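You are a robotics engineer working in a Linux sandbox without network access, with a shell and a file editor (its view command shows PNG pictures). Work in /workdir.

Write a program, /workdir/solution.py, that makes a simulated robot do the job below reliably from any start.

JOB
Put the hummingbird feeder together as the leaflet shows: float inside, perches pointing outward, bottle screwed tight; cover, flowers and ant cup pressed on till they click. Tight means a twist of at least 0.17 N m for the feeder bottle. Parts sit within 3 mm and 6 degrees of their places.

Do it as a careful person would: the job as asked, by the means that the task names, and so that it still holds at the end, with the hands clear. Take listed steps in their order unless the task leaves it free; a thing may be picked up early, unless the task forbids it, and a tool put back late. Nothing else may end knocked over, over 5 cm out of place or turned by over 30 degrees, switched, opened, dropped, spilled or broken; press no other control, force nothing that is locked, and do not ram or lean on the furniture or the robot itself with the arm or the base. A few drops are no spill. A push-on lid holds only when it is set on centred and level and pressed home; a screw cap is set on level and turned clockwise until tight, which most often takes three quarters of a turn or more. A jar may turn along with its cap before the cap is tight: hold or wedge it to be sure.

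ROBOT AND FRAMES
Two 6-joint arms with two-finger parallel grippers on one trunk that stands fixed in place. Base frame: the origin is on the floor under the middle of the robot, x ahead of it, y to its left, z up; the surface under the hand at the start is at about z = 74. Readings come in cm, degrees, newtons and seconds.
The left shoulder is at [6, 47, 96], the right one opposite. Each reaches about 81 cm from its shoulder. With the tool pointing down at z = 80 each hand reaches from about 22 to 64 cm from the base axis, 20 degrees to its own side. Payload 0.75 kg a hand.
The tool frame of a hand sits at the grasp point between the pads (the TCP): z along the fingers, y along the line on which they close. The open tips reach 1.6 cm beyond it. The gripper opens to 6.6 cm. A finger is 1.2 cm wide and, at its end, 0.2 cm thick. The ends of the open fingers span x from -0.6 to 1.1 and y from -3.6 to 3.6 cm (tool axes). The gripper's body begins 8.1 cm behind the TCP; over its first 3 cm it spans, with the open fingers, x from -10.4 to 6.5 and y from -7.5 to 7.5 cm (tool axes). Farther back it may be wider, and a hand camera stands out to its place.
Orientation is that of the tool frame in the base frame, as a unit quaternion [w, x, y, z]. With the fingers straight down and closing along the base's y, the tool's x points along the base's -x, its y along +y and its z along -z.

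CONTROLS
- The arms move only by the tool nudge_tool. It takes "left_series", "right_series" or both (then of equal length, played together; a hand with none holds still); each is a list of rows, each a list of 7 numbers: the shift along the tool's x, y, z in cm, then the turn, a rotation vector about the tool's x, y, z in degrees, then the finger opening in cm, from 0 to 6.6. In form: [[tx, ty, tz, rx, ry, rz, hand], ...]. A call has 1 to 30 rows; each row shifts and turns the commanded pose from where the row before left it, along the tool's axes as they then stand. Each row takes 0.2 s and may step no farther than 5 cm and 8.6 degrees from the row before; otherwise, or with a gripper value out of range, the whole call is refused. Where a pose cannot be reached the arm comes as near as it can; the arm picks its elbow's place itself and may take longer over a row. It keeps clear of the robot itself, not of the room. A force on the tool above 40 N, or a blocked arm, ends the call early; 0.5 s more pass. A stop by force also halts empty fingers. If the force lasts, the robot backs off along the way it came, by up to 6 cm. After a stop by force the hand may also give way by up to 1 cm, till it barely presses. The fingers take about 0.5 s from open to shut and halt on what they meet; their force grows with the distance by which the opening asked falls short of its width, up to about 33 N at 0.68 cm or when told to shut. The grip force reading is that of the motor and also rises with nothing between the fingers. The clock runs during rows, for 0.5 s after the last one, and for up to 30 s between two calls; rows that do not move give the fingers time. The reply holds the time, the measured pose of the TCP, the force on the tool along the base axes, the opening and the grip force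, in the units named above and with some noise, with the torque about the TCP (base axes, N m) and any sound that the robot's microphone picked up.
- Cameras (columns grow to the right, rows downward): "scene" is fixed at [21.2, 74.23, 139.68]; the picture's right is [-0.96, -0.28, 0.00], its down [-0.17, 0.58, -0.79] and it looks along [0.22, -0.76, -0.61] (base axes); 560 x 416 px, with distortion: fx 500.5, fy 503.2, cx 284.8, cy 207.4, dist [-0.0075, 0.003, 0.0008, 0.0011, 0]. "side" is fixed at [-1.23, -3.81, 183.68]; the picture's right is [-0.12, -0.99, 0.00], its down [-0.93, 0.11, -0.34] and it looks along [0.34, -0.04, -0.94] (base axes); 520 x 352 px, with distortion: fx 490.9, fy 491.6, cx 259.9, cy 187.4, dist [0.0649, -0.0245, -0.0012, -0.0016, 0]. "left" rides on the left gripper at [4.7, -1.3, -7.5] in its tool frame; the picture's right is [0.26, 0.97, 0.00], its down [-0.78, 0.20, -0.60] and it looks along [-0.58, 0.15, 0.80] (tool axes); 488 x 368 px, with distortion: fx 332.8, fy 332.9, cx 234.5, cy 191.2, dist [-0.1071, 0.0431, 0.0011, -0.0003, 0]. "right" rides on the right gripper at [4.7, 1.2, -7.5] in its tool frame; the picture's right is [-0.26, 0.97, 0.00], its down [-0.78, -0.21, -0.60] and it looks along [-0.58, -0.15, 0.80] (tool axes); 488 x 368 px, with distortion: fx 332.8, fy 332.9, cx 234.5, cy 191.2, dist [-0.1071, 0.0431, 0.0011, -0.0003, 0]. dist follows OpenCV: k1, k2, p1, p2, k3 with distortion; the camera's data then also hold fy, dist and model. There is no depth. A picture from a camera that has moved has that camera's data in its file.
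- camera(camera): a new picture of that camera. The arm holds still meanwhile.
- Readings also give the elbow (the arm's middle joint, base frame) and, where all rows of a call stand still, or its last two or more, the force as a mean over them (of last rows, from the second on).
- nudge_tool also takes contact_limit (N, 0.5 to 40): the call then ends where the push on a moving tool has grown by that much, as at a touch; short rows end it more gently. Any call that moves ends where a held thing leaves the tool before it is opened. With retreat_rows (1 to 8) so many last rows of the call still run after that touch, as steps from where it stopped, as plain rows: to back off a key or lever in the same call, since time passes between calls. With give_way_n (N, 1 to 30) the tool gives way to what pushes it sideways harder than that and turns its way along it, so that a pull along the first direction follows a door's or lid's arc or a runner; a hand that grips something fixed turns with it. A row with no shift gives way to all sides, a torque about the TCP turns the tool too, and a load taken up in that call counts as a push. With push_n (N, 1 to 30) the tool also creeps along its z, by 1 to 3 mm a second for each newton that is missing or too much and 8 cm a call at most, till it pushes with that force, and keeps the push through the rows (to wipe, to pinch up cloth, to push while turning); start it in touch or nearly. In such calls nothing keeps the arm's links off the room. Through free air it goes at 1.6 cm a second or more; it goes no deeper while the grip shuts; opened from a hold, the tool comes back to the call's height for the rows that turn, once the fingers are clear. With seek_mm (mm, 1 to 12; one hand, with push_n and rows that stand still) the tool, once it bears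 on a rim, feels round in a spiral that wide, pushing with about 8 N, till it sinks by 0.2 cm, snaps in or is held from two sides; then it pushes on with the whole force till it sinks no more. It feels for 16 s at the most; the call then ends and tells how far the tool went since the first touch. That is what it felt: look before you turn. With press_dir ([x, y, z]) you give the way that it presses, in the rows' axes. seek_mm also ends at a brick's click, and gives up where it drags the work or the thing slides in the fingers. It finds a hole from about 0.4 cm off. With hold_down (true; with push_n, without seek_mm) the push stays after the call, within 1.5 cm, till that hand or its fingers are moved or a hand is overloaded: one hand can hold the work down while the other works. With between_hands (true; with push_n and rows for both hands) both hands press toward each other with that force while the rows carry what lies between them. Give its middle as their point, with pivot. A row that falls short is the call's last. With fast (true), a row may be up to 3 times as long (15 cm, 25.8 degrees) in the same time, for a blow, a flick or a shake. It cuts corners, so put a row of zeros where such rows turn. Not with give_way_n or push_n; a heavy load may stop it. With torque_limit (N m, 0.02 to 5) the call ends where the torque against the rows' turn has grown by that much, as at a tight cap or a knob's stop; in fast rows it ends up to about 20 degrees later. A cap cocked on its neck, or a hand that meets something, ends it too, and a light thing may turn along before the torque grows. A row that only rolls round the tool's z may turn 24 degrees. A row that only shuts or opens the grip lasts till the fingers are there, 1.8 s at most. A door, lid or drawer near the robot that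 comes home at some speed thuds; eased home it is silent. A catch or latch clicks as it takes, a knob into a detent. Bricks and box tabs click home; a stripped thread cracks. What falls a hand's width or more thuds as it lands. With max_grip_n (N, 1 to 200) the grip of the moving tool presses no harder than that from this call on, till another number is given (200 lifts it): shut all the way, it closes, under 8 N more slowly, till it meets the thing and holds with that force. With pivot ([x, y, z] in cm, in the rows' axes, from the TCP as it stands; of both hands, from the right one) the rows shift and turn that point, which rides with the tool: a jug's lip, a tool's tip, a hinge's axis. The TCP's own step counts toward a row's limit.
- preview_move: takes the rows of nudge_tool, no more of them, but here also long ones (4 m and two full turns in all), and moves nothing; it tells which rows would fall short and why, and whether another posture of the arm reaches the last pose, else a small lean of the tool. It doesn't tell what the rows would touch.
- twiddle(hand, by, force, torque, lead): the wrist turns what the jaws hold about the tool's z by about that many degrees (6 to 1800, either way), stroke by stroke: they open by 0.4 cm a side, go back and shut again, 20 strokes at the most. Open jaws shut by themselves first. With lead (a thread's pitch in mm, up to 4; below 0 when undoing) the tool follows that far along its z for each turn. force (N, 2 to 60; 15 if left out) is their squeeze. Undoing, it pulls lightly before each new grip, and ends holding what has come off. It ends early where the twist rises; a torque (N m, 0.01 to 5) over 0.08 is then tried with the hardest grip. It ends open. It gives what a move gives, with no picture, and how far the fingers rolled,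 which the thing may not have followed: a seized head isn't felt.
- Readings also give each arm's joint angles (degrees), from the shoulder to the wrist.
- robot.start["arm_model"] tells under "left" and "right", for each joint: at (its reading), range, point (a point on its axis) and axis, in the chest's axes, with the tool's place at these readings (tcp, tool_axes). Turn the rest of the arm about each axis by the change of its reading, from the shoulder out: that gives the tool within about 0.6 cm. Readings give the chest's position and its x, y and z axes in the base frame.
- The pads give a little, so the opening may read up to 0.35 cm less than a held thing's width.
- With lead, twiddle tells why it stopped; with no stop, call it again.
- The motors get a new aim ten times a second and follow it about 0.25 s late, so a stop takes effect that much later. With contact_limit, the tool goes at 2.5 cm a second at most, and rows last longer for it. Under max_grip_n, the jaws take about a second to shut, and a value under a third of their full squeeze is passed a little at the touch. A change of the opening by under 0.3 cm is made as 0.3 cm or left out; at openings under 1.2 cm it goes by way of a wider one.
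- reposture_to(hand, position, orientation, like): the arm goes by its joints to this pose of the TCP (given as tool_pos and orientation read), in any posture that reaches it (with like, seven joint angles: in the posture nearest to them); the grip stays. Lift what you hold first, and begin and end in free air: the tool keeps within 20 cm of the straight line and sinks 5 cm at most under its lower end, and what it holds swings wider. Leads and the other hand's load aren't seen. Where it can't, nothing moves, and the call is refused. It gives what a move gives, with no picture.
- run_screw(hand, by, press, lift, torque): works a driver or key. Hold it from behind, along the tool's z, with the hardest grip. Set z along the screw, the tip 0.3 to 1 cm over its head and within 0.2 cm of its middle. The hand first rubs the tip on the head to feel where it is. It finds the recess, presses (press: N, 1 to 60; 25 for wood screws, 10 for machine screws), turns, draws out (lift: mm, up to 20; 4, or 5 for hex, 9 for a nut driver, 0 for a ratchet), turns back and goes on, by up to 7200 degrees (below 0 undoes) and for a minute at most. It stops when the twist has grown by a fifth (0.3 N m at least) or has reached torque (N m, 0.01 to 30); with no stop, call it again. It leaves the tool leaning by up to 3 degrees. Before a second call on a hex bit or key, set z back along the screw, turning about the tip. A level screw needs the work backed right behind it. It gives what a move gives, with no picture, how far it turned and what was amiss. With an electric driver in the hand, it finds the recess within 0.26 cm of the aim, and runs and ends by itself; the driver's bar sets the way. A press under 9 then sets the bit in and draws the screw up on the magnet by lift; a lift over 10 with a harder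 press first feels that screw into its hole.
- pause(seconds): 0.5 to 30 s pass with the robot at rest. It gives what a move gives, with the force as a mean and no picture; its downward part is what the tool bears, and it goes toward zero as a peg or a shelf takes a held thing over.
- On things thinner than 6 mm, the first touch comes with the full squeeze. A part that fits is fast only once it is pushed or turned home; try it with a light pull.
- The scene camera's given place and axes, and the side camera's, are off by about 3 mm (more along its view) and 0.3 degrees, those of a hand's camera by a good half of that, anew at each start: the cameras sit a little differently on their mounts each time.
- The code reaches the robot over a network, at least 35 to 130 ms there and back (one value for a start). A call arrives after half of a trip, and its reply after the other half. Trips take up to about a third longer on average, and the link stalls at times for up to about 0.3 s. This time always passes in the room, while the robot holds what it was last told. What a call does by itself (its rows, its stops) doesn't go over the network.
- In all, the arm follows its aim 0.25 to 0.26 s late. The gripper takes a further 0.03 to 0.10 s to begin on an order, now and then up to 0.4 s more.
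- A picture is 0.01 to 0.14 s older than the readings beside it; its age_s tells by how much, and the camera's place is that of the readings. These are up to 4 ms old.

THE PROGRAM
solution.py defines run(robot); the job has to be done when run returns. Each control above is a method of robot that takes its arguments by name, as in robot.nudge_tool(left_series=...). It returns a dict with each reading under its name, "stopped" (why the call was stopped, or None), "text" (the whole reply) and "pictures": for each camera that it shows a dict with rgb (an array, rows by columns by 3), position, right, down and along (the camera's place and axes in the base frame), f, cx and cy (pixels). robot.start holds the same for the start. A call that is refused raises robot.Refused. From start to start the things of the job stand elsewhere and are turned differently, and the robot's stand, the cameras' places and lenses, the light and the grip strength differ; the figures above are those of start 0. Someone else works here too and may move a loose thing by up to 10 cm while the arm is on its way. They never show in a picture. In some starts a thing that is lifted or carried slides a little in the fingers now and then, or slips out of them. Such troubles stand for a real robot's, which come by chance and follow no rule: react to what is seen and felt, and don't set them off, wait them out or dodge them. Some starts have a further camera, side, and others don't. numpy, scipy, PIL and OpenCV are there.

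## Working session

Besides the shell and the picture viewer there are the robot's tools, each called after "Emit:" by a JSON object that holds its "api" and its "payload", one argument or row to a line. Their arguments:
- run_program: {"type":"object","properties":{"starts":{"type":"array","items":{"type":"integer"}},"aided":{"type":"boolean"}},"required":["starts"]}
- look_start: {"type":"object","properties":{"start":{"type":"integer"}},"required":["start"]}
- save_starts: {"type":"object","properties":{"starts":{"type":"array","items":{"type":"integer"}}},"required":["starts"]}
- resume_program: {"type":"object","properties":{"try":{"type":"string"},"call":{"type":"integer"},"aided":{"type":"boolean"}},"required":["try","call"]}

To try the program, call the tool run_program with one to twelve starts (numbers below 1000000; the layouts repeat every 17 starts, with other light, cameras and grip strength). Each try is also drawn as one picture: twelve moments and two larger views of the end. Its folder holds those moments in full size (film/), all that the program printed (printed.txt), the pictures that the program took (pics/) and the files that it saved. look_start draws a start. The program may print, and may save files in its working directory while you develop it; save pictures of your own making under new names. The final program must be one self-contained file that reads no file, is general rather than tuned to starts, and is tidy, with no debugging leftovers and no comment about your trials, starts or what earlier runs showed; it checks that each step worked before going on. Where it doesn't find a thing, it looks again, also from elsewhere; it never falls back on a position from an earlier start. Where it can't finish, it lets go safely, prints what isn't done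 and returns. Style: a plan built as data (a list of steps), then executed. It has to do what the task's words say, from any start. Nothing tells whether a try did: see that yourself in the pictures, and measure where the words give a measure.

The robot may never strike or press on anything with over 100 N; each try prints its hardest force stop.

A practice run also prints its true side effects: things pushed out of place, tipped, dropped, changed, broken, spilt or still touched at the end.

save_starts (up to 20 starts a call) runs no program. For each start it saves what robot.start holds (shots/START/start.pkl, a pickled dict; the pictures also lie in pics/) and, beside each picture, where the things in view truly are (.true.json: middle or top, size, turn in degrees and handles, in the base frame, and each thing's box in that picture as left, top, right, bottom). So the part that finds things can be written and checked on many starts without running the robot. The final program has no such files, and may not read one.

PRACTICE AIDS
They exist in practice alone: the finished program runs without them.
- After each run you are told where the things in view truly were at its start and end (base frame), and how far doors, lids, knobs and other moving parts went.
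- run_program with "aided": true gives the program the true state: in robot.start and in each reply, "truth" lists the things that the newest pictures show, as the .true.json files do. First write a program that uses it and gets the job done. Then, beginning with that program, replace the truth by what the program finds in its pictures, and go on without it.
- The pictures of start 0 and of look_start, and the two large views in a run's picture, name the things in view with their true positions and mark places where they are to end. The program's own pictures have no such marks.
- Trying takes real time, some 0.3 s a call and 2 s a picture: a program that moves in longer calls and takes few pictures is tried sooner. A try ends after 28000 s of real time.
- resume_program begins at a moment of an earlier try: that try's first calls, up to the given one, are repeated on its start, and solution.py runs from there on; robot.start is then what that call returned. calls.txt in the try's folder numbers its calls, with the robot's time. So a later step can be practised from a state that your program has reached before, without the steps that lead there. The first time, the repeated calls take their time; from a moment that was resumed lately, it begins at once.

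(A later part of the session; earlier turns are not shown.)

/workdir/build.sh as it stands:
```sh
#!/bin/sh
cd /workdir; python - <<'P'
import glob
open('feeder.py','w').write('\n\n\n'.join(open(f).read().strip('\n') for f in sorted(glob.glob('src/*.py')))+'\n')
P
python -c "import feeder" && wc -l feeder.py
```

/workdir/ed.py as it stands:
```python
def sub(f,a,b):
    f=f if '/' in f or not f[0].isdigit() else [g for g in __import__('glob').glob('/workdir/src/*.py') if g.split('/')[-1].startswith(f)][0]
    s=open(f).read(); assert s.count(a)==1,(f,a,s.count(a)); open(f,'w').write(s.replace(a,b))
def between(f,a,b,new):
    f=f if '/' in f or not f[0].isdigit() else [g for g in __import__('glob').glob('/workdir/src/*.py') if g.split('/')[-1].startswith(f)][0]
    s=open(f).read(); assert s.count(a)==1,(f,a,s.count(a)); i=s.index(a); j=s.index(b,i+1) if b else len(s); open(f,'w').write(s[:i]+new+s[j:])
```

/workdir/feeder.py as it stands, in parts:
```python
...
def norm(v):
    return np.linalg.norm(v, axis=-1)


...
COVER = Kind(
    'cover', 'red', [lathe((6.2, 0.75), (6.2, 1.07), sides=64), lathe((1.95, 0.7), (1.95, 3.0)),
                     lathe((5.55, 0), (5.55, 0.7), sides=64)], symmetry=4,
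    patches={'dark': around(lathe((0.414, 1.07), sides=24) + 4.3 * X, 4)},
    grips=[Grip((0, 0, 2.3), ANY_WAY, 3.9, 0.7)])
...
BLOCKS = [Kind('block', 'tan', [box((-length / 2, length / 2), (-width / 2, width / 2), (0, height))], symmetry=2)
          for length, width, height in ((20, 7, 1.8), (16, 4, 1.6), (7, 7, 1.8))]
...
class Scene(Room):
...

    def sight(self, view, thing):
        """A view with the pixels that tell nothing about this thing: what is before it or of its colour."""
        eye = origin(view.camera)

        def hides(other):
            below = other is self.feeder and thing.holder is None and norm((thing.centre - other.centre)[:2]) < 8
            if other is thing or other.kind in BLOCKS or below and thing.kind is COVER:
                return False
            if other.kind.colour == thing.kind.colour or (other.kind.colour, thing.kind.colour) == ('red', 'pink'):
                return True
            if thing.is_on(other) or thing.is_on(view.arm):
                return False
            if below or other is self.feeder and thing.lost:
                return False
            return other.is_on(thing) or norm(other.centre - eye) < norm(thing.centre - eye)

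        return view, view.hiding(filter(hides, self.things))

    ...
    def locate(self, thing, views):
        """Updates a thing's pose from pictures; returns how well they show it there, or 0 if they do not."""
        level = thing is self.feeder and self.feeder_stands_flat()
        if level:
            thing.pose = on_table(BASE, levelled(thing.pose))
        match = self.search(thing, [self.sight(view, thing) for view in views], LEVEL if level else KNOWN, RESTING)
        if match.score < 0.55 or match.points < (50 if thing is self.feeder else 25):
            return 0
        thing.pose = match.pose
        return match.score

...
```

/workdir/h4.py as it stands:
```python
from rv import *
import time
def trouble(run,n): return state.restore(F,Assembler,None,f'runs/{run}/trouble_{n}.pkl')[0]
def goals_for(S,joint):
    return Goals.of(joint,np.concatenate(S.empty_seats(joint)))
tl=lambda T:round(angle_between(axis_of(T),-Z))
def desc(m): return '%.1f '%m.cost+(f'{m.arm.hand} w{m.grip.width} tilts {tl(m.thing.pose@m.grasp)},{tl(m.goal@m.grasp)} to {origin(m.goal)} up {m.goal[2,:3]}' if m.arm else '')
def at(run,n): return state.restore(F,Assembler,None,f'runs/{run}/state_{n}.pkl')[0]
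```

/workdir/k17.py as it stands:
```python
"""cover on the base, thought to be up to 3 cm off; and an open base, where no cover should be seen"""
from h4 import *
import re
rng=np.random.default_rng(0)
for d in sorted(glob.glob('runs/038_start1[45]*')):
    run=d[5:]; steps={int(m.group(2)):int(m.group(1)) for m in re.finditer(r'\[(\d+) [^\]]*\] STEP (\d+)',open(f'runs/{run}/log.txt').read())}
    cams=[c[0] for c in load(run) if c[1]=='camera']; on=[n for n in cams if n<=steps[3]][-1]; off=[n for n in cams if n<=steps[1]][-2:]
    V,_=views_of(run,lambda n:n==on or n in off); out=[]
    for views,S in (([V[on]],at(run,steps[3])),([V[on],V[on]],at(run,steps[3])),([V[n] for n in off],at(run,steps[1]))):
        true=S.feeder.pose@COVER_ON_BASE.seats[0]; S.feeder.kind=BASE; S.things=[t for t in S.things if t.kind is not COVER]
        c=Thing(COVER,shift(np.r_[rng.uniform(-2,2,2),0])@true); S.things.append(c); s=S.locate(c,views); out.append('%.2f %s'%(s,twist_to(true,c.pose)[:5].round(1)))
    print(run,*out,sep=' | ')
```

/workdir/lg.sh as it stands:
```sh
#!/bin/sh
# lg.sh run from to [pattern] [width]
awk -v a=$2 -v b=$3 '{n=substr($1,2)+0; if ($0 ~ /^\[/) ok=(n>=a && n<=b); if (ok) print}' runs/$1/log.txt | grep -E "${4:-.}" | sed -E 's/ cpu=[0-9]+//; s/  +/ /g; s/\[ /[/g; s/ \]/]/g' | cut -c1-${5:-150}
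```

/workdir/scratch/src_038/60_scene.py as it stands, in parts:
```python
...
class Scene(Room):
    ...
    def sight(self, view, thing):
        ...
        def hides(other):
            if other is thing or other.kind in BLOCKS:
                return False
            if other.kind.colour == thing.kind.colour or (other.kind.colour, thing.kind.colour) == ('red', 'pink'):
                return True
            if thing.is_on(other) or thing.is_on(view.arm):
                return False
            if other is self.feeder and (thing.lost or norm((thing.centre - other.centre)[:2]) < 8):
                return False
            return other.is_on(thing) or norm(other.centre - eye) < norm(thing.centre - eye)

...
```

```bash
cd /workdir && python - <<'E'
from ed import *
sub('60',"""            below = other is self.feeder and thing.holder is None and norm((thing.centre - other.centre)[:2]) < 8
            if other is thing or other.kind in BLOCKS or below and thing.kind is COVER:
""","""            if other is thing or other.kind in BLOCKS or other is self.feeder and self.caps_base(thing):
""")
sub('60',"""            if below or other is self.feeder and thing.lost:
""","""            if other is self.feeder and (thing.lost or norm((thing.centre - other.centre)[:2]) < 8):
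""")
sub('60',"""    def sight(self, view, thing):
""","""    def caps_base(self, thing):
        \"\"\"Whether this is the cover and lies loosely on the base, which looks much like it.\"\"\"
        return thing.kind is COVER and thing.holder is None and norm((thing.centre - self.feeder.centre)[:2]) < 3

    def sight(self, view, thing):
""")
sub('60',"""        if match.score < 0.55 or match.points""","""        if match.score < (0.72 if self.caps_base(thing) else 0.55) or match.points""")
E
./build.sh && python k17.py
```

```text
2187 feeder.py
038_start148 | 0.85 [-0.   0.   0.1 -0.   0.2] | 0.85 [-0.   0.   0.1  0.   0.3] | 0.00 [1.3 1.7 0.  0.  0. ]
038_start153 | 0.86 [-0.  -0.   0.  -0.2 -0.1] | 0.86 [-0.  -0.   0.  -0.1 -0.1] | 0.00 [ 1.3 -2.   0.  -0.  -0. ]
038_start154 | 0.00 [ 1.4 -1.9  0.  -0.   0. ] | 0.87 [-0.  -0.   0.   0.2 -0. ] | 0.00 [ 1.5  0.2  0.  -0.   0. ]
038_start155 | 0.80 [-0.   0.   0.   0.1  0.2] | 0.80 [-0.   0.   0.   0.1  0.2] | 0.00 [ 0.7  0.6  0.   0.  -0. ]
038_start156 | 0.75 [-0.   0.   0.1  0.5 -0.2] | 0.75 [-0.   0.   0.1  0.5 -0.2] | 0.00 [ 0.7  0.6  0.   0.  -0. ]
038_start157 | 0.81 [-0.   0.   0.   0.1  0.3] | 0.81 [-0.   0.   0.1  0.1  0.4] | 0.00 [ 0.1 -0.8  0.  -0.   0. ]
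038_start158 | 0.79 [-0.   0.   0.   0.2  0.2] | 0.80 [-0.   0.   0.   0.2  0.2] | 0.00 [ 0.3 -0.7  0.   0.  -0. ]
038_start159 | 0.81 [-0.   0.   0.1  0.1  0.1] | 0.81 [-0.   0.   0.   0.1  0.1] | 0.00 [-1.1  0.5  0.  -0.  -0. ]
```

Emit:
{"api": "run_program", "payload": {
  "starts": [162,163,164,165,167,168,169,170,171,172,173,174],
  "aided": true
}}

```text
start 162: the program ran to its end; ended at 294 s after 154 calls; force stops 0; side effects: none; picture: runs/039_start162/film.png
truly, at the start (base frame, cm): feeder base middle [40.2, 19.8, 75.3], turned -92.0 degrees; feeder float middle [46.2, 61.9, 74.9], turned 80.0 degrees; feeder perch middle [58.2, -9.3, 74.5], turned 98.0 degrees; feeder perch middle [27.6, -11.6, 75.3], turned -17.0 degrees; feeder perch middle [27.0, 5.0, 74.5], turned -91.0 degrees; feeder perch middle [40.7, -11.3, 74.5], turned 139.0 degrees; feeder cover middle [38.0, 50.1, 75.5], turned -177.0 degrees; feeder flower middle [33.2, 36.1, 75.2], turned -61.0 degrees; feeder flower middle [63.0, 45.2, 75.2], turned -115.0 degrees; feeder flower middle [27.4, 18.2, 75.2], turned 38.0 degrees; feeder flower middle [52.5, 24.9, 75.2], turned 61.0 degrees; feeder bottle middle [44.1, 0.8, 80.3], turned -74.0 degrees; ant cup middle [51.5, -15.8, 75.9], turned 176.0 degrees; perch block middle [31.2, -9.6, 74.9], turned -105.0 degrees; bottle block middle [44.1, 0.8, 74.9], turned -74.0 degrees; flower block middle [48.5, 44.0, 74.8], turned -90.0 degrees
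truly, at the end (base frame, cm): feeder base middle [40.2, 19.8, 75.3], turned -92.0 degrees; feeder float middle [42.2, 19.7, 76.2], turned -68.0 degrees; feeder perch middle [58.2, -9.3, 74.5], turned 98.0 degrees; feeder perch middle [27.6, -11.6, 75.3], turned -17.0 degrees; feeder perch middle [27.0, 5.0, 74.5], turned -91.0 degrees; feeder perch middle [40.7, -11.3, 74.5], turned 139.0 degrees; feeder cover middle [38.0, 50.1, 75.5], turned -177.0 degrees; feeder flower middle [33.2, 36.1, 75.2], turned -61.0 degrees; feeder flower middle [63.0, 45.2, 75.2], turned -115.0 degrees; feeder flower middle [27.4, 18.2, 75.2], turned 38.0 degrees; feeder bottle middle [44.1, 0.8, 80.3], turned -74.0 degrees; ant cup middle [51.5, -15.8, 75.9], turned 176.0 degrees; flower block middle [48.5, 44.0, 74.8], turned -90.0 degrees
CRASH set the float on its pin           ^^^^^^^^^^^^^^^^^^^^^^^^^^^^
RuntimeError: enough

start 163: the program ran to its end; ended at 1041 s after 823 calls; force stops 0; side effects: none; picture: runs/039_start163/film.png
truly, at the start (base frame, cm): feeder base middle [44.2, -4.1, 75.3], turned -91.0 degrees; feeder float middle [52.8, 8.8, 74.9], turned 21.0 degrees; feeder perch middle [30.0, 0.2, 74.5], turned 140.0 degrees; feeder perch middle [53.0, -34.7, 74.5], turned 176.0 degrees; feeder perch middle [60.9, -28.0, 74.5], turned 8.0 degrees; feeder perch middle [46.1, -37.1, 74.5], turned -135.0 degrees; feeder cover middle [39.6, 32.8, 75.5], turned 80.0 degrees; feeder flower middle [58.8, 23.8, 75.2], turned 168.0 degrees; feeder flower middle [58.1, 0.2, 75.2], turned -172.0 degrees; feeder flower middle [64.5, 24.3, 75.2], turned 159.0 degrees; feeder flower middle [58.2, -10.1, 75.2], turned -51.0 degrees; feeder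 bottle middle [47.5, -48.3, 76.6], turned -141.0 degrees; ant cup middle [70.5, -27.6, 75.9], turned 24.0 degrees; perch block middle [38.5, -28.0, 74.9], turned -90.0 degrees; bottle block middle [52.5, -21.0, 74.9], turned -90.0 degrees; feeder leaflet middle [71.9, -1.0, 87.3], turned -90.0 degrees
truly, at the end (base frame, cm): feeder base middle [40.6, -7.8, 75.3], turned -85.0 degrees; feeder float middle [40.6, -7.8, 75.3], turned -16.0 degrees; feeder perch middle [39.8, 1.1, 75.8], turned 95.0 degrees; feeder perch middle [31.7, -8.6, 75.8], turned -175.0 degrees; feeder perch middle [49.5, -6.9, 75.8], turned 5.0 degrees; feeder perch middle [41.4, -16.7, 75.8], turned -85.0 degrees; feeder cover middle [40.6, -7.8, 77.5], turned 6.0 degrees; feeder flower middle [40.1, -3.4, 77.5], turned 114.0 degrees; feeder flower middle [41.0, -12.0, 77.5], turned 152.0 degrees; feeder flower middle [36.2, -8.2, 77.5], turned 168.0 degrees; feeder flower middle [44.8, -7.2, 77.5], turned 114.0 degrees; feeder bottle middle [40.6, -7.8, 83.5], turned -17.0 degrees; ant cup middle [40.6, -7.8, 90.8], turned -128.0 degrees; perch block middle [38.5, -28.0, 74.9], turned -90.0 degrees
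done

start 164: the program ran to its end; ended at 1037 s after 775 calls; force stops 0; side effects: none; picture: runs/039_start164/film.png
truly, at the start (base frame, cm): feeder base middle [39.2, 1.9, 75.3], turned -136.0 degrees; feeder float middle [36.4, 26.9, 74.9], turned -102.0 degrees; feeder perch middle [38.1, -23.6, 75.3], turned 166.0 degrees; feeder perch middle [60.3, -17.8, 74.5], turned 157.0 degrees; feeder perch middle [36.0, -40.1, 74.5], turned -83.0 degrees; feeder perch middle [53.8, -27.1, 74.5], turned -89.0 degrees; feeder cover middle [32.6, 43.5, 75.5], turned -149.0 degrees; feeder flower middle [26.3, 23.4, 75.2], turned 151.0 degrees; feeder flower middle [57.3, 41.4, 75.2], turned -146.0 degrees; feeder flower middle [24.1, 3.4, 75.2], turned 174.0 degrees; feeder flower middle [37.9, 18.8, 75.2], turned -107.0 degrees; feeder bottle middle [46.1, -15.5, 80.3], turned -90.0 degrees; ant cup middle [45.6, -27.5, 75.9], turned 105.0 degrees; perch block middle [33.8, -22.8, 74.9], turned -100.0 degrees; bottle block middle [46.1, -15.5, 74.9], turned -90.0 degrees; flower block middle [48.5, 29.0, 74.8], turned -90.0 degrees
truly, at the end (base frame, cm): feeder base middle [32.6, 2.8, 75.3], turned 166.0 degrees; feeder float middle [32.6, 2.8, 75.3], turned -8.0 degrees; feeder perch middle [41.2, 0.7, 75.8], turned -14.0 degrees; feeder perch middle [34.7, 11.5, 75.8], turned 77.0 degrees; feeder perch middle [23.9, 5.0, 75.8], turned 166.0 degrees; feeder perch middle [30.4, -5.8, 75.8], turned -104.0 degrees; feeder cover middle [32.6, 2.8, 77.5], turned -105.0 degrees; feeder flower middle [36.7, 1.7, 77.5], turned -104.0 degrees; feeder flower middle [31.5, -1.3, 77.5], turned 21.0 degrees; feeder flower middle [28.5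, 3.9, 77.6], turned -13.0 degrees; feeder flower middle [33.6, 7.0, 77.5], turned -159.0 degrees; feeder bottle middle [32.6, 2.8, 83.5], turned 109.0 degrees; ant cup middle [32.6, 2.8, 90.8], turned 56.0 degrees; perch block middle [33.8, -22.8, 74.9], turned -100.0 degrees; bottle block middle [46.1, -15.5, 74.9], turned -90.0 degrees; flower block middle [48.5, 29.0, 74.8], turned -90.0 degrees
CRASH check that the catches have held           ^^^^^^^^^^^^^^^^^^^^^^^^^^^^
RuntimeError: enough

start 165: the program ran to its end; ended at 1038 s after 738 calls; force stops 0; side effects: none; picture: runs/039_start165/film.png
truly, at the start (base frame, cm): feeder base middle [50.4, 1.0, 75.3], turned 21.0 degrees; feeder float middle [37.9, 20.1, 74.9], turned -156.0 degrees; feeder perch middle [36.0, -3.9, 74.5], turned 97.0 degrees; feeder perch middle [75.8, -27.9, 74.5], turned -8.0 degrees; feeder perch middle [37.0, -40.4, 74.5], turned -144.0 degrees; feeder perch middle [37.2, -15.3, 74.5], turned 7.0 degrees; feeder cover middle [43.8, 41.5, 75.5], turned 44.0 degrees; feeder flower middle [51.4, 27.9, 75.2], turned 165.0 degrees; feeder flower middle [54.7, 16.9, 75.2], turned -77.0 degrees; feeder flower middle [60.5, 41.6, 75.2], turned 127.0 degrees; feeder flower middle [52.9, 21.6, 75.2], turned -24.0 degrees; feeder bottle middle [49.5, -42.4, 76.6], turned 159.0 degrees; ant cup middle [53.1, -29.4, 75.9], turned 95.0 degrees; flower block middle [58.5, 29.0, 74.8], turned -90.0 degrees; perch block middle [43.5, -23.0, 74.9], turned -90.0 degrees; feeder leaflet middle [74.5, 4.8, 87.3], turned -85.0 degrees
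truly, at the end (base frame, cm): feeder base middle [39.4, 8.1, 75.3], turned -5.0 degrees; feeder float middle [39.4, 8.1, 75.3], turned 130.0 degrees; feeder perch middle [38.5, -0.8, 75.8], turned -95.0 degrees; feeder perch middle [48.3, 7.3, 75.8], turned -6.0 degrees; feeder perch middle [30.5, 8.9, 75.8], turned 176.0 degrees; feeder perch middle [40.2, 17.0, 75.8], turned 84.0 degrees; feeder cover middle [39.4, 8.1, 77.5], turned 85.0 degrees; feeder flower middle [35.1, 8.5, 77.5], turned -95.0 degrees; feeder flower middle [39.8, 12.5, 77.5], turned 65.0 degrees; feeder flower middle [43.7, 7.8, 77.5], turned 49.0 degrees; feeder flower middle [39.0, 3.8, 77.5], turned -60.0 degrees; feeder bottle middle [39.4, 8.1, 83.5], turned 17.0 degrees; ant cup middle [39.4, 8.1, 90.8], turned -87.0 degrees; perch block middle [43.5, -23.0, 74.9], turned -90.0 degrees
done

start 167: the program ran to its end; ended at 994 s after 727 calls; force stops 0; side effects: none; picture: runs/039_start167/film.png
truly, at the start (base frame, cm): feeder base middle [38.1, 4.7, 75.3], turned 4.0 degrees; feeder float middle [38.4, 20.0, 74.9], turned 52.0 degrees; feeder perch middle [51.8, -22.3, 74.5], turned 165.0 degrees; feeder perch middle [30.8, -38.3, 74.5], turned -131.0 degrees; feeder perch middle [51.0, -30.1, 74.5], turned -54.0 degrees; feeder perch middle [43.7, -23.4, 74.5], turned -105.0 degrees; feeder cover middle [29.1, 33.4, 75.5], turned 53.0 degrees; feeder flower middle [30.2, 46.7, 75.2], turned 158.0 degrees; feeder flower middle [24.1, 9.3, 75.2], turned 73.0 degrees; feeder flower middle [44.9, 19.3, 75.2], turned 53.0 degrees; feeder flower middle [55.8, 46.3, 75.2], turned 178.0 degrees; feeder bottle middle [41.1, -11.0, 80.3], turned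 -83.0 degrees; ant cup middle [36.5, -23.9, 75.9], turned -102.0 degrees; bottle block middle [41.1, -11.0, 74.9], turned -83.0 degrees; perch block middle [28.5, -18.0, 74.9], turned -90.0 degrees; flower block middle [43.5, 34.0, 74.8], turned -90.0 degrees
truly, at the end (base frame, cm): feeder base middle [38.9, 4.3, 75.3], turned 0.0 degrees; feeder perch middle [30.0, 4.2, 75.8], turned -179.0 degrees; feeder perch middle [47.9, 4.4, 75.8], turned 1.0 degrees; feeder perch middle [38.8, 13.2, 75.8], turned 91.0 degrees; feeder perch middle [39.0, -4.6, 75.8], turned -89.0 degrees; feeder cover middle [38.9, 4.3, 77.5], turned -90.0 degrees; feeder flower middle [43.2, 4.3, 77.5], turned -180.0 degrees; feeder flower middle [34.6, 4.3, 77.5], turned -162.0 degrees; feeder flower middle [38.9, 8.6, 77.5], turned -162.0 degrees; feeder flower middle [38.9, 0.1, 77.5], turned 125.0 degrees; feeder bottle middle [38.9, 4.3, 83.5], turned -138.0 degrees; ant cup middle [38.9, 4.3, 90.8], turned 168.0 degrees; flower block middle [43.5, 34.0, 74.8], turned -90.0 degrees
done

start 168: the program ran to its end; ended at 940 s after 701 calls; force stops 0; side effects: none; picture: runs/039_start168/film.png
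truly, at the start (base frame, cm): feeder base middle [40.0, 9.9, 75.3], turned -92.0 degrees; feeder float middle [55.0, 37.5, 74.9], turned 56.0 degrees; feeder perch middle [25.6, 10.2, 74.5], turned -161.0 degrees; feeder perch middle [23.3, -38.2, 74.5], turned -147.0 degrees; feeder perch middle [28.3, -30.5, 74.5], turned 90.0 degrees; feeder perch middle [21.7, -26.1, 74.5], turned -3.0 degrees; feeder cover middle [32.9, 48.1, 75.5], turned -95.0 degrees; feeder flower middle [49.3, 43.9, 75.2], turned -26.0 degrees; feeder flower middle [33.5, 36.7, 75.2], turned 129.0 degrees; feeder flower middle [48.7, 30.7, 75.2], turned 123.0 degrees; feeder flower middle [29.0, 32.4, 75.2], turned 91.0 degrees; feeder bottle middle [25.9, 22.7, 76.6], turned -98.0 degrees; ant cup middle [52.6, -19.4, 75.9], turned 58.0 degrees; flower block middle [43.5, 34.0, 74.8], turned -90.0 degrees; bottle block middle [42.5, -11.0, 74.9], turned -90.0 degrees; perch block middle [28.5, -18.0, 74.9], turned -90.0 degrees
truly, at the end (base frame, cm): feeder base middle [34.0, 1.6, 75.3], turned 65.0 degrees; feeder float middle [33.9, 1.6, 75.3], turned 122.0 degrees; feeder perch middle [37.8, 9.6, 75.8], turned 65.0 degrees; feeder perch middle [42.1, -2.3, 75.8], turned -26.0 degrees; feeder perch middle [30.1, -6.5, 75.8], turned -116.0 degrees; feeder perch middle [25.9, 5.4, 75.8], turned 155.0 degrees; feeder cover middle [34.0, 1.6, 77.5], turned 64.0 degrees; feeder flower middle [37.9, -0.3, 77.5], turned 10.0 degrees; feeder flower middle [35.8, 5.4, 77.5], turned -150.0 degrees; feeder flower middle [30.1, 3.5, 77.5], turned 82.0 degrees; feeder flower middle [32.2, -2.3, 77.5], turned 29.0 degrees; feeder bottle middle [34.0, 1.6, 83.5], turned -20.0 degrees;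 ant cup middle [34.0, 1.6, 90.8], turned 43.0 degrees; flower block middle [43.5, 34.0, 74.8], turned -90.0 degrees
done

start 169: the program ran to its end; ended at 900 s after 675 calls; force stops 0; side effects: none; picture: runs/039_start169/film.png
truly, at the start (base frame, cm): feeder base middle [29.7, 13.5, 75.3], turned 13.0 degrees; feeder float middle [21.9, 28.3, 74.9], turned 21.0 degrees; feeder perch middle [34.2, -2.6, 75.1], turned 177.0 degrees; feeder perch middle [52.1, -23.1, 74.5], turned 10.0 degrees; feeder perch middle [21.7, -7.2, 74.5], turned -25.0 degrees; feeder perch middle [56.6, -12.1, 74.5], turned -144.0 degrees; feeder cover middle [28.5, 42.0, 75.5], turned -90.0 degrees; feeder flower middle [30.3, 52.0, 75.2], turned 146.0 degrees; feeder flower middle [33.4, 32.6, 75.2], turned -161.0 degrees; feeder flower middle [35.4, 27.6, 75.2], turned -12.0 degrees; feeder flower middle [44.5, 27.4, 75.2], turned 68.0 degrees; feeder bottle middle [27.8, -32.8, 76.6], turned 59.0 degrees; ant cup middle [40.6, -16.4, 75.9], turned -3.0 degrees; perch block middle [28.5, -13.0, 74.9], turned -90.0 degrees; bottle block middle [42.5, -6.0, 74.9], turned -90.0 degrees; flower block middle [43.5, 39.0, 74.8], turned -90.0 degrees
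truly, at the end (base frame, cm): feeder base middle [47.7, -37.1, 75.3], turned 30.0 degrees; feeder float middle [47.7, -37.2, 75.3], turned 61.0 degrees; feeder perch middle [55.4, -32.6, 75.8], turned 30.0 degrees; feeder perch middle [40.0, -41.6, 75.8], turned -149.0 degrees; feeder perch middle [52.1, -44.8, 75.8], turned -61.0 degrees; feeder perch middle [43.2, -29.4, 75.8], turned 119.0 degrees; feeder cover middle [47.7, -37.1, 77.5], turned 120.0 degrees; feeder flower middle [51.3, -34.9, 77.5], turned 156.0 degrees; feeder flower middle [45.5, -33.4, 77.5], turned 156.0 degrees; feeder flower middle [49.8, -40.8, 77.5], turned 120.0 degrees; feeder flower middle [44.0, -39.2, 77.5], turned 31.0 degrees; feeder bottle middle [47.7, -37.1, 83.5], turned -137.0 degrees; ant cup middle [47.7, -37.1, 90.8], turned -53.0 degrees; flower block middle [43.5, 39.0, 74.8], turned -90.0 degrees
done

start 170: the program ran to its end; ended at 914 s after 709 calls; force stops 0; side effects: none; picture: runs/039_start170/film.png
truly, at the start (base frame, cm): feeder base middle [45.8, -6.9, 75.3], turned -83.0 degrees; feeder float middle [41.9, 9.2, 74.9], turned 128.0 degrees; feeder perch middle [31.2, -39.0, 74.5], turned -101.0 degrees; feeder perch middle [37.9, -20.2, 74.5], turned 6.0 degrees; feeder perch middle [50.9, -55.8, 74.5], turned -142.0 degrees; feeder perch middle [32.6, -3.4, 74.5], turned 55.0 degrees; feeder cover middle [41.9, 23.2, 75.5], turned 104.0 degrees; feeder flower middle [48.9, 35.3, 75.2], turned 138.0 degrees; feeder flower middle [59.0, 25.7, 75.2], turned 126.0 degrees; feeder flower middle [30.3, 4.8, 75.2], turned 102.0 degrees; feeder flower middle [33.2, 12.2, 75.2], turned -74.0 degrees; feeder bottle middle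 [54.4, -22.3, 80.3], turned -103.0 degrees; ant cup middle [56.1, -32.6, 75.9], turned 24.0 degrees; perch block middle [38.5, -33.0, 74.9], turned -90.0 degrees; bottle block middle [54.4, -22.3, 74.9], turned -103.0 degrees; feeder leaflet middle [71.1, -5.8, 87.3], turned -92.0 degrees
truly, at the end (base frame, cm): feeder base middle [43.1, -8.3, 75.3], turned 175.0 degrees; feeder float middle [43.2, -8.3, 75.3], turned 79.0 degrees; feeder perch middle [42.3, -17.2, 75.8], turned -96.0 degrees; feeder perch middle [52.0, -9.2, 75.8], turned -6.0 degrees; feeder perch middle [34.3, -7.5, 75.8], turned 176.0 degrees; feeder perch middle [44.0, 0.5, 75.8], turned 85.0 degrees; feeder cover middle [43.1, -8.3, 77.5], turned 83.0 degrees; feeder flower middle [47.4, -8.9, 77.5], turned -98.0 degrees; feeder flower middle [43.6, -4.1, 77.5], turned -97.0 degrees; feeder flower middle [42.7, -12.7, 77.5], turned -78.0 degrees; feeder flower middle [38.9, -7.8, 77.5], turned 29.0 degrees; feeder bottle middle [43.1, -8.3, 83.5], turned -85.0 degrees; ant cup middle [43.1, -8.3, 90.8], turned 160.0 degrees; perch block middle [38.5, -33.0, 74.9], turned -90.0 degrees
done

start 171: the program ran to its end; ended at 1313 s after 1038 calls; force stops 0; side effects: none; picture: runs/039_start171/film.png
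truly, at the start (base frame, cm): feeder base middle [44.1, 11.1, 75.3], turned -143.0 degrees; feeder float middle [28.2, 27.6, 74.9], turned 3.0 degrees; feeder perch middle [39.3, -3.4, 74.5], turned 109.0 degrees; feeder perch middle [31.0, -28.9, 74.5], turned -120.0 degrees; feeder perch middle [37.9, -27.2, 74.5], turned 90.0 degrees; feeder perch middle [26.7, -7.1, 74.5], turned 126.0 degrees; feeder cover middle [35.6, 40.7, 75.5], turned 52.0 degrees; feeder flower middle [49.1, 27.0, 75.2], turned 31.0 degrees; feeder flower middle [59.2, 45.8, 75.2], turned -112.0 degrees; feeder flower middle [38.0, 27.4, 75.2], turned 26.0 degrees; feeder flower middle [41.2, 53.0, 75.2], turned -92.0 degrees; feeder bottle middle [54.2, -16.3, 76.6], turned 53.0 degrees; ant cup middle [41.9, -13.6, 75.9], turned -2.0 degrees; flower block middle [48.5, 39.0, 74.8], turned -90.0 degrees; perch block middle [33.5, -13.0, 74.9], turned -90.0 degrees; bottle block middle [47.5, -6.0, 74.9], turned -90.0 degrees
truly, at the end (base frame, cm): feeder base middle [32.2, 7.6, 75.3], turned 61.0 degrees; feeder perch middle [36.5, 15.5, 75.8], turned 61.0 degrees; feeder perch middle [40.0, 3.3, 75.8], turned -29.0 degrees; feeder perch middle [27.8, -0.2, 75.8], turned -119.0 degrees; feeder perch middle [24.4, 12.0, 75.8], turned 150.0 degrees; feeder cover middle [32.2, 7.6, 77.5], turned -119.0 degrees; feeder flower middle [30.0, 3.9, 77.5], turned 133.0 degrees; feeder flower middle [34.3, 11.4, 77.5], turned -11.0 degrees; feeder flower middle [35.9, 5.5, 77.5], turned -137.0 degrees; feeder flower middle [28.5, 9.8, 77.5], turned 61.0 degrees; feeder bottle middle [32.2, 7.6, 83.5], turned 94.0 degrees; ant cup middle [32.2, 7.6, 90.8], turned -28.0 degrees; flower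 block middle [48.5, 39.0, 74.8], turned -90.0 degrees
done

start 172: the program ran to its end; ended at 817 s after 639 calls; force stops 0; side effects: none; picture: runs/039_start172/film.png
truly, at the start (base frame, cm): feeder base middle [37.4, 5.3, 75.3], turned -41.0 degrees; feeder float middle [26.9, 22.0, 74.9], turned 103.0 degrees; feeder perch middle [40.2, -13.2, 74.5], turned 153.0 degrees; feeder perch middle [26.5, -42.9, 74.5], turned -131.0 degrees; feeder perch middle [25.3, -23.2, 74.5], turned -164.0 degrees; feeder perch middle [25.5, -16.7, 74.5], turned -143.0 degrees; feeder cover middle [35.4, 36.1, 75.5], turned 20.0 degrees; feeder flower middle [59.1, 37.5, 75.2], turned -178.0 degrees; feeder flower middle [57.1, 33.1, 75.2], turned 2.0 degrees; feeder flower middle [37.0, 49.0, 75.2], turned -70.0 degrees; feeder flower middle [37.4, 22.8, 75.2], turned 157.0 degrees; feeder bottle middle [56.5, -25.8, 76.6], turned 93.0 degrees; ant cup middle [42.2, -25.0, 75.9], turned -108.0 degrees; perch block middle [33.5, -23.0, 74.9], turned -90.0 degrees; bottle block middle [47.5, -16.0, 74.9], turned -90.0 degrees; flower block middle [48.5, 29.0, 74.8], turned -90.0 degrees
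truly, at the end (base frame, cm): feeder base middle [29.7, 0.2, 75.3], turned -97.0 degrees; feeder float middle [29.6, 0.1, 75.3], turned 64.0 degrees; feeder perch middle [28.6, -8.7, 75.8], turned -97.0 degrees; feeder perch middle [30.7, 9.0, 75.8], turned 83.0 degrees; feeder perch middle [38.5, -0.9, 75.8], turned -7.0 degrees; feeder perch middle [20.8, 1.2, 75.8], turned 173.0 degrees; feeder cover middle [29.7, 0.2, 77.5], turned -7.0 degrees; feeder flower middle [25.4, 0.6, 77.5], turned -116.0 degrees; feeder flower middle [30.3, 4.5, 77.5], turned 28.0 degrees; feeder flower middle [29.2, -4.2, 77.5], turned -97.0 degrees; feeder flower middle [33.9, -0.4, 77.5], turned -133.0 degrees; feeder bottle middle [29.7, 0.2, 83.5], turned 86.0 degrees; ant cup middle [29.7, 0.2, 90.8], turned -50.0 degrees; perch block middle [33.5, -23.0, 74.9], turned -90.0 degrees; flower block middle [48.5, 29.0, 74.8], turned -90.0 degrees
done

start 173: the program ran to its end; ended at 888 s after 644 calls; force stops 0; side effects: none; picture: runs/039_start173/film.png
truly, at the start (base frame, cm): feeder base middle [27.8, 12.6, 75.3], turned 1.0 degrees; feeder float middle [29.3, 37.2, 74.9], turned 129.0 degrees; feeder perch middle [21.7, -19.2, 74.5], turned -53.0 degrees; feeder perch middle [55.5, -17.0, 74.5], turned -7.0 degrees; feeder perch middle [46.9, -27.9, 74.5], turned -38.0 degrees; feeder perch middle [39.5, -28.6, 74.5], turned -76.0 degrees; feeder cover middle [28.5, 48.8, 75.5], turned 169.0 degrees; feeder flower middle [45.6, 24.6, 75.2], turned -152.0 degrees; feeder flower middle [37.1, 34.9, 75.2], turned -82.0 degrees; feeder flower middle [22.1, 24.1, 75.2], turned 88.0 degrees; feeder flower middle [36.0, 24.7, 75.2],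 turned 11.0 degrees; feeder bottle middle [42.1, -7.7, 80.3], turned -118.0 degrees; ant cup middle [44.5, -17.7, 75.9], turned 115.0 degrees; perch block middle [28.5, -13.0, 74.9], turned -90.0 degrees; bottle block middle [42.1, -7.7, 74.9], turned -118.0 degrees; flower block middle [43.5, 39.0, 74.8], turned -90.0 degrees
truly, at the end (base frame, cm): feeder base middle [32.3, 11.2, 75.3], turned -132.0 degrees; feeder perch middle [25.7, 17.2, 75.8], turned 138.0 degrees; feeder perch middle [38.3, 17.9, 75.8], turned 48.0 degrees; feeder perch middle [39.0, 5.3, 75.8], turned -42.0 degrees; feeder perch middle [26.4, 4.6, 75.8], turned -131.0 degrees; feeder cover middle [32.3, 11.2, 77.5], turned 47.0 degrees; feeder flower middle [29.3, 8.1, 77.5], turned 156.0 degrees; feeder flower middle [35.4, 8.3, 77.5], turned 173.0 degrees; feeder flower middle [35.2, 14.5, 77.5], turned 118.0 degrees; feeder flower middle [29.2, 14.2, 77.5], turned 65.0 degrees; feeder bottle middle [32.3, 11.2, 83.5], turned -176.0 degrees; ant cup middle [32.3, 11.2, 90.8], turned 130.0 degrees; flower block middle [43.5, 39.0, 74.8], turned -90.0 degrees
done

start 174: the program ran to its end; ended at 913 s after 665 calls; force stops 0; side effects: none; picture: runs/039_start174/film.png
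truly, at the start (base frame, cm): feeder base middle [43.7, -3.5, 75.3], turned 88.0 degrees; feeder float middle [49.0, 10.8, 74.9], turned -24.0 degrees; feeder perch middle [27.0, 6.6, 74.5], turned -105.0 degrees; feeder perch middle [40.4, -45.3, 74.5], turned 2.0 degrees; feeder perch middle [28.8, -11.8, 74.5], turned 159.0 degrees; feeder perch middle [24.8, -20.8, 74.5], turned 104.0 degrees; feeder cover middle [33.2, 29.7, 75.5], turned -89.0 degrees; feeder flower middle [35.9, 19.2, 75.2], turned 115.0 degrees; feeder flower middle [48.3, 43.5, 75.2], turned 45.0 degrees; feeder flower middle [54.2, 28.2, 75.2], turned -95.0 degrees; feeder flower middle [53.8, 18.9, 75.2], turned -3.0 degrees; feeder bottle middle [43.6, -19.0, 80.3], turned -65.0 degrees; ant cup middle [41.2, -33.1, 75.9], turned 3.0 degrees; perch block middle [33.5, -28.0, 74.9], turned -90.0 degrees; bottle block middle [43.6, -19.0, 74.9], turned -65.0 degrees; flower block middle [48.5, 24.0, 74.8], turned -90.0 degrees
truly, at the end (base frame, cm): feeder base middle [39.1, 2.5, 75.3], turned 49.0 degrees; feeder float middle [39.1, 2.6, 75.3], turned -141.0 degrees; feeder perch middle [33.3, -4.2, 75.8], turned -131.0 degrees; feeder perch middle [45.9, -3.3, 75.8], turned -41.0 degrees; feeder perch middle [45.0, 9.3, 75.8], turned 49.0 degrees; feeder perch middle [32.4, 8.4, 75.8], turned 139.0 degrees; feeder cover middle [39.1, 2.5, 77.5], turned -40.0 degrees; feeder flower middle [42.0, 5.9, 77.5], turned 32.0 degrees; feeder flower middle [42.5, -0.2, 77.5], turned -3.0 degrees; feeder flower middle [36.4, -0.7, 77.5], turned 13.0 degrees; feeder flower middle [35.9, 5.3, 77.5], turned -41.0 degrees; feeder bottle middle [39.1, 2.5, 83.5], turned 101.0 degrees; ant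 cup middle [39.1, 2.5, 90.8], turned -53.0 degrees; perch block middle [33.5, -28.0, 74.9], turned -90.0 degrees
done
```

```bash
cd /workdir; cp -r src scratch/src_039; grep -H PRINT runs/039_*/log.txt | cut -c1-190; ./lg.sh 039_start162 0 200 "STEP|MOVE|PRINT|SINK|locate|measure|sits|send|grip" 260 | tail -50
```

```text
runs/039_start162/log.txt:[86 t=162 cpu=13] PRINT   the left arm was stopped: stopped in row 23 (left hand): the held thing left the tool; the commanded pose is now the measured one
runs/039_start162/log.txt:[111 t=217 cpu=30] PRINT   the float is not where it was
runs/039_start162/log.txt:[153 t=293 cpu=50] PRINT   the right arm was stopped: out of reach
runs/039_start162/log.txt:[154 t=294 cpu=50] PRINT   the right arm was stopped: out of reach
runs/039_start163/log.txt:[371 t=485 cpu=47] PRINT   the flower has turned in the fingers
runs/039_start164/log.txt:[775 t=1036 cpu=97] PRINT   a part was heard to spring out of its catch
runs/039_start164/log.txt:[775 t=1036 cpu=97] PRINT   a part was heard to spring out of its catch
runs/039_start164/log.txt:[775 t=1036 cpu=97] PRINT   a part was heard to spring out of its catch
runs/039_start164/log.txt:[775 t=1036 cpu=97] PRINT   a part was heard to spring out of its catch
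runs/039_start165/log.txt:[126 t=196 cpu=15] PRINT   the left arm was stopped: stopped in row 4 (left hand): the held thing left the tool; the commanded pose is now the measured one
runs/039_start169/log.txt:[121 t=186 cpu=15] PRINT   the left arm was stopped: stopped in row 1 (left hand): the held thing left the tool; the commanded pose is now the measured one
runs/039_start169/log.txt:[503 t=664 cpu=70] PRINT   the right arm was stopped: stopped in row 16 (right hand): the held thing left the tool; the commanded pose is now the measured one
runs/039_start171/log.txt:[507 t=681 cpu=69] PRINT   the perch does not go home
runs/039_start171/log.txt:[881 t=1060 cpu=83] PRINT   the bottle does not go home
[0 t=0] STEP 0 find the parts
[70 t=120] STEP 1 set the float on its pin
[73 t=134] locate perch 0 [0. 0. 0. 0. 0. -0.] score 0.51 share 0.46 pts 51 ERR [0.7 -0.3 0.3] tilt 180/10
[75 t=137] locate perch 0.8391056682199873 [-0.43 0.44 1.6 -171.73 50.87 17.18] score 0.84 share 0.81 pts 219 ERR [0.1 0.2 0.1] tilt 11/10
[75 t=137] MOVE next_move 0.1 float left w 1.45 tilts 0 0 from [45.57 62.3 74.9] up [0. -0. 1.] to [40.06 20.19 74.42] 
[78 t=151] locate float 0.973752598989482 [0.12 0.04 0.08 -0.16 0.13 -0.13] score 0.97 share 0.99 pts 146 ERR [-0.5 0.4 0.1] tilt 0/0
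[81 t=153] locate float 0.9618961046105075 [0.01 0. -0. -0.24 -0.28 0.14] score 0.96 share 0.97 pts 299 ERR [-0.5 0.4 0.1] tilt 0/0
[83 t=155] grip left 1.39 [-2.4 -0.5 1.8] 31.9
[85 t=157] measure_held float 0.80/99 [0.14 0.22 -0.02 0.04 -0.31 -0.09] ERR [-0.4 0.4 0.1] tilt 1/0
[86 t=162] send left 25 {} gap 0.0 F [0.9, -1.1, -2.2] T [-0.09, -0.07, 0.02] {'stopped': 'stopped in row 23 (left hand): the held thing left the tool; the commanded pose is now the measured one'}
[86 t=162] PRINT the left arm was stopped: stopped in row 23 (left hand): the held thing left the tool; the commanded pose is now the measured one
[87 t=163] grip left 0.0 [-1.5 1.2 0.2] 25.1
[90 t=165] locate float 0 [0. 0. 0. 0. 0. -0.] score 0.43 share 0.13 pts 4 ERR [-4. -3.5 -1.2] tilt 2/29
[92 t=169] locate float 0.6138661982140243 [-15.38 1.59 7.48 125.48 29.59 103.97] score 0.61 share 0.63 pts 34 ERR [-18.4 -1.9 5.2] tilt 103/29
[92 t=169] MOVE next_move 7.7 float left w 1.45 tilts 21 23 from [23.76 17.84 81.35] up [-0.97 -0. -0.23] to [48.81 59.63 75.72] RELAY
[94 t=180] locate float 0 [0. 0. 0. -0. -0. -0.] score 0.15 share 0.36 pts 45 ERR [-18.4 -1.9 5.2] tilt 103/29
[97 t=182] locate float 0 [0. 0. 0. -0. -0. -0.] score 0.08 share 0.21 pts 19 ERR [-18.4 -1.9 5.2] tilt 103/29
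[99 t=185] locate float 0 [0. 0. 0. -0. -0. -0.] score 0.44 share 0.33 pts 13 ERR [-18.4 -1.9 5.2] tilt 103/29
[99 t=185] locate float 0 [0. 0. 0. -0. -0. -0.] score 0.53 share 0.34 pts 10 ERR [-18.4 -1.9 5.2] tilt 103/29
[101 t=192] locate float 0 [0. 0. 0. -0. -0. -0.] score 0.50 share 0.44 pts 35 ERR [-18.4 -1.9 5.2] tilt 103/29
[101 t=192] locate float 0 [0. 0. 0. -0. -0. -0.] score 0.40 share 0.25 pts 8 ERR [-18.4 -1.9 5.2] tilt 103/29
[103 t=198] locate float 0 [0. 0. 0. -0. -0. -0.] score 0.38 share 0.35 pts 51 ERR [-18.4 -1.9 5.2] tilt 103/29
[103 t=198] locate float 0 [0. 0. 0. -0. -0. -0.] score 0.45 share 0.17 pts 6 ERR [-18.4 -1.9 5.2] tilt 103/29
[105 t=203] locate float 0 [0. 0. 0. -0. -0. -0.] score 0.58 share 0.48 pts 21 ERR [-18.4 -1.9 5.2] tilt 103/29
[105 t=203] locate float 0 [0. 0. 0. -0. -0. -0.] score 0.58 share 0.48 pts 21 ERR [-18.4 -1.9 5.2] tilt 103/29
[107 t=211] locate float 0 [0. 0. 0. -0. -0. -0.] score 0.15 share 0.23 pts 23 ERR [-18.4 -1.9 5.2] tilt 103/29
[107 t=211] locate float 0 [0. 0. 0. -0. -0. -0.] score 0.37 share 0.41 pts 19 ERR [-18.4 -1.9 5.2] tilt 103/29
[109 t=214] locate float 0 [0. 0. 0. -0. -0. -0.] score 0.40 share 0.42 pts 17 ERR [-18.4 -1.9 5.2] tilt 103/29
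[111 t=217] locate float 0 [0. 0. 0. -0. -0. -0.] score 0.08 share 0.22 pts 31 ERR [-18.4 -1.9 5.2] tilt 103/29
[111 t=217] locate float 0 [0. 0. 0. -0. -0. -0.] score 0.10 share 0.26 pts 24 ERR [-18.4 -1.9 5.2] tilt 103/29
[111 t=217] PRINT the float is not where it was
[147 t=266] MOVE next_move 17.2 float right w 1.45 tilts 38 38 from [24.61 -46.43 74.9] up [0. -0. 1.] to [48.81 -39.59 74.] RELAY
[149 t=287] locate float 0 [0. 0. 0. -0. -0. 0.] score 0.04 share 0.08 pts 12 ERR [-17.6 -66.1 -1.3] tilt 0/29
[152 t=289] locate float 0 [0. 0. 0. -0. -0. 0.] score 0.05 share 0.10 pts 14 ERR [-17.6 -66.1 -1.3] tilt 0/29
[153 t=293] send right 16 {} gap 6.61 F [0.8, 0.1, 0.7] T [-0.04, -0.1, -0.01] {'right hand out of reach, approached as far as the arm can': "row 12 (row 12: the arm would meet the robot's body; short by 2.0 cm and 5.0 degrees)"}
[153 t=293] PRINT the right arm was stopped: out of reach
[154 t=294] send right 15 {} gap 6.61 F [1.0, 1.0, 0.5] T [-0.03, -0.08, 0.03] {'right hand out of reach, approached as far as the arm can': "row 1 (row 1: the arm would meet the robot's body; short by 2.2 cm and 1.0 degrees)"}
[154 t=294] PRINT the right arm was stopped: out of reach
```

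```bash
cd /workdir && grep -n "pop" runs/039_start164/log.txt | cut -c1-400 | head; grep STEP runs/039_start164/log.txt | cut -c1-100
```

```text
54:[268 t=354 cpu=35]   send right 2 {} gap 2.12 F [-1.0, -0.8, 6.7] T [0.01, 0.07, -0.02] {'heard': 'pop'}
[0 t=0 cpu=0] STEP 0 find the parts
[70 t=119 cpu=9] STEP 1 set the float on its pin
[103 t=165 cpu=13] STEP 2 press the cover on
[141 t=210 cpu=17] STEP 3 stand the feeder where the flowers reach it
[141 t=210 cpu=30] STEP 4 press flower 1 on
[271 t=358 cpu=35] STEP 5 press flower 2 on
[305 t=399 cpu=38] STEP 6 press flower 3 on
[350 t=450 cpu=41] STEP 7 press flower 4 on
[380 t=488 cpu=43] STEP 8 stand the feeder where the other parts reach it
[398 t=527 cpu=64] STEP 9 set perch 1 in, pointing outward
[459 t=599 cpu=68] STEP 10 set perch 2 in, pointing outward
[501 t=645 cpu=70] STEP 11 set perch 3 in, pointing outward
[539 t=694 cpu=75] STEP 12 set perch 4 in, pointing outward
[605 t=787 cpu=85] STEP 13 stand the feeder where the bottle can be screwed in
[605 t=787 cpu=88] STEP 14 set the bottle into the neck
[651 t=844 cpu=91] STEP 15 screw the bottle tight
[704 t=945 cpu=92] STEP 16 press the ant cup on
[769 t=1033 cpu=96] STEP 17 check the perches
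[775 t=1036 cpu=97] STEP 18 check that the catches have held
```

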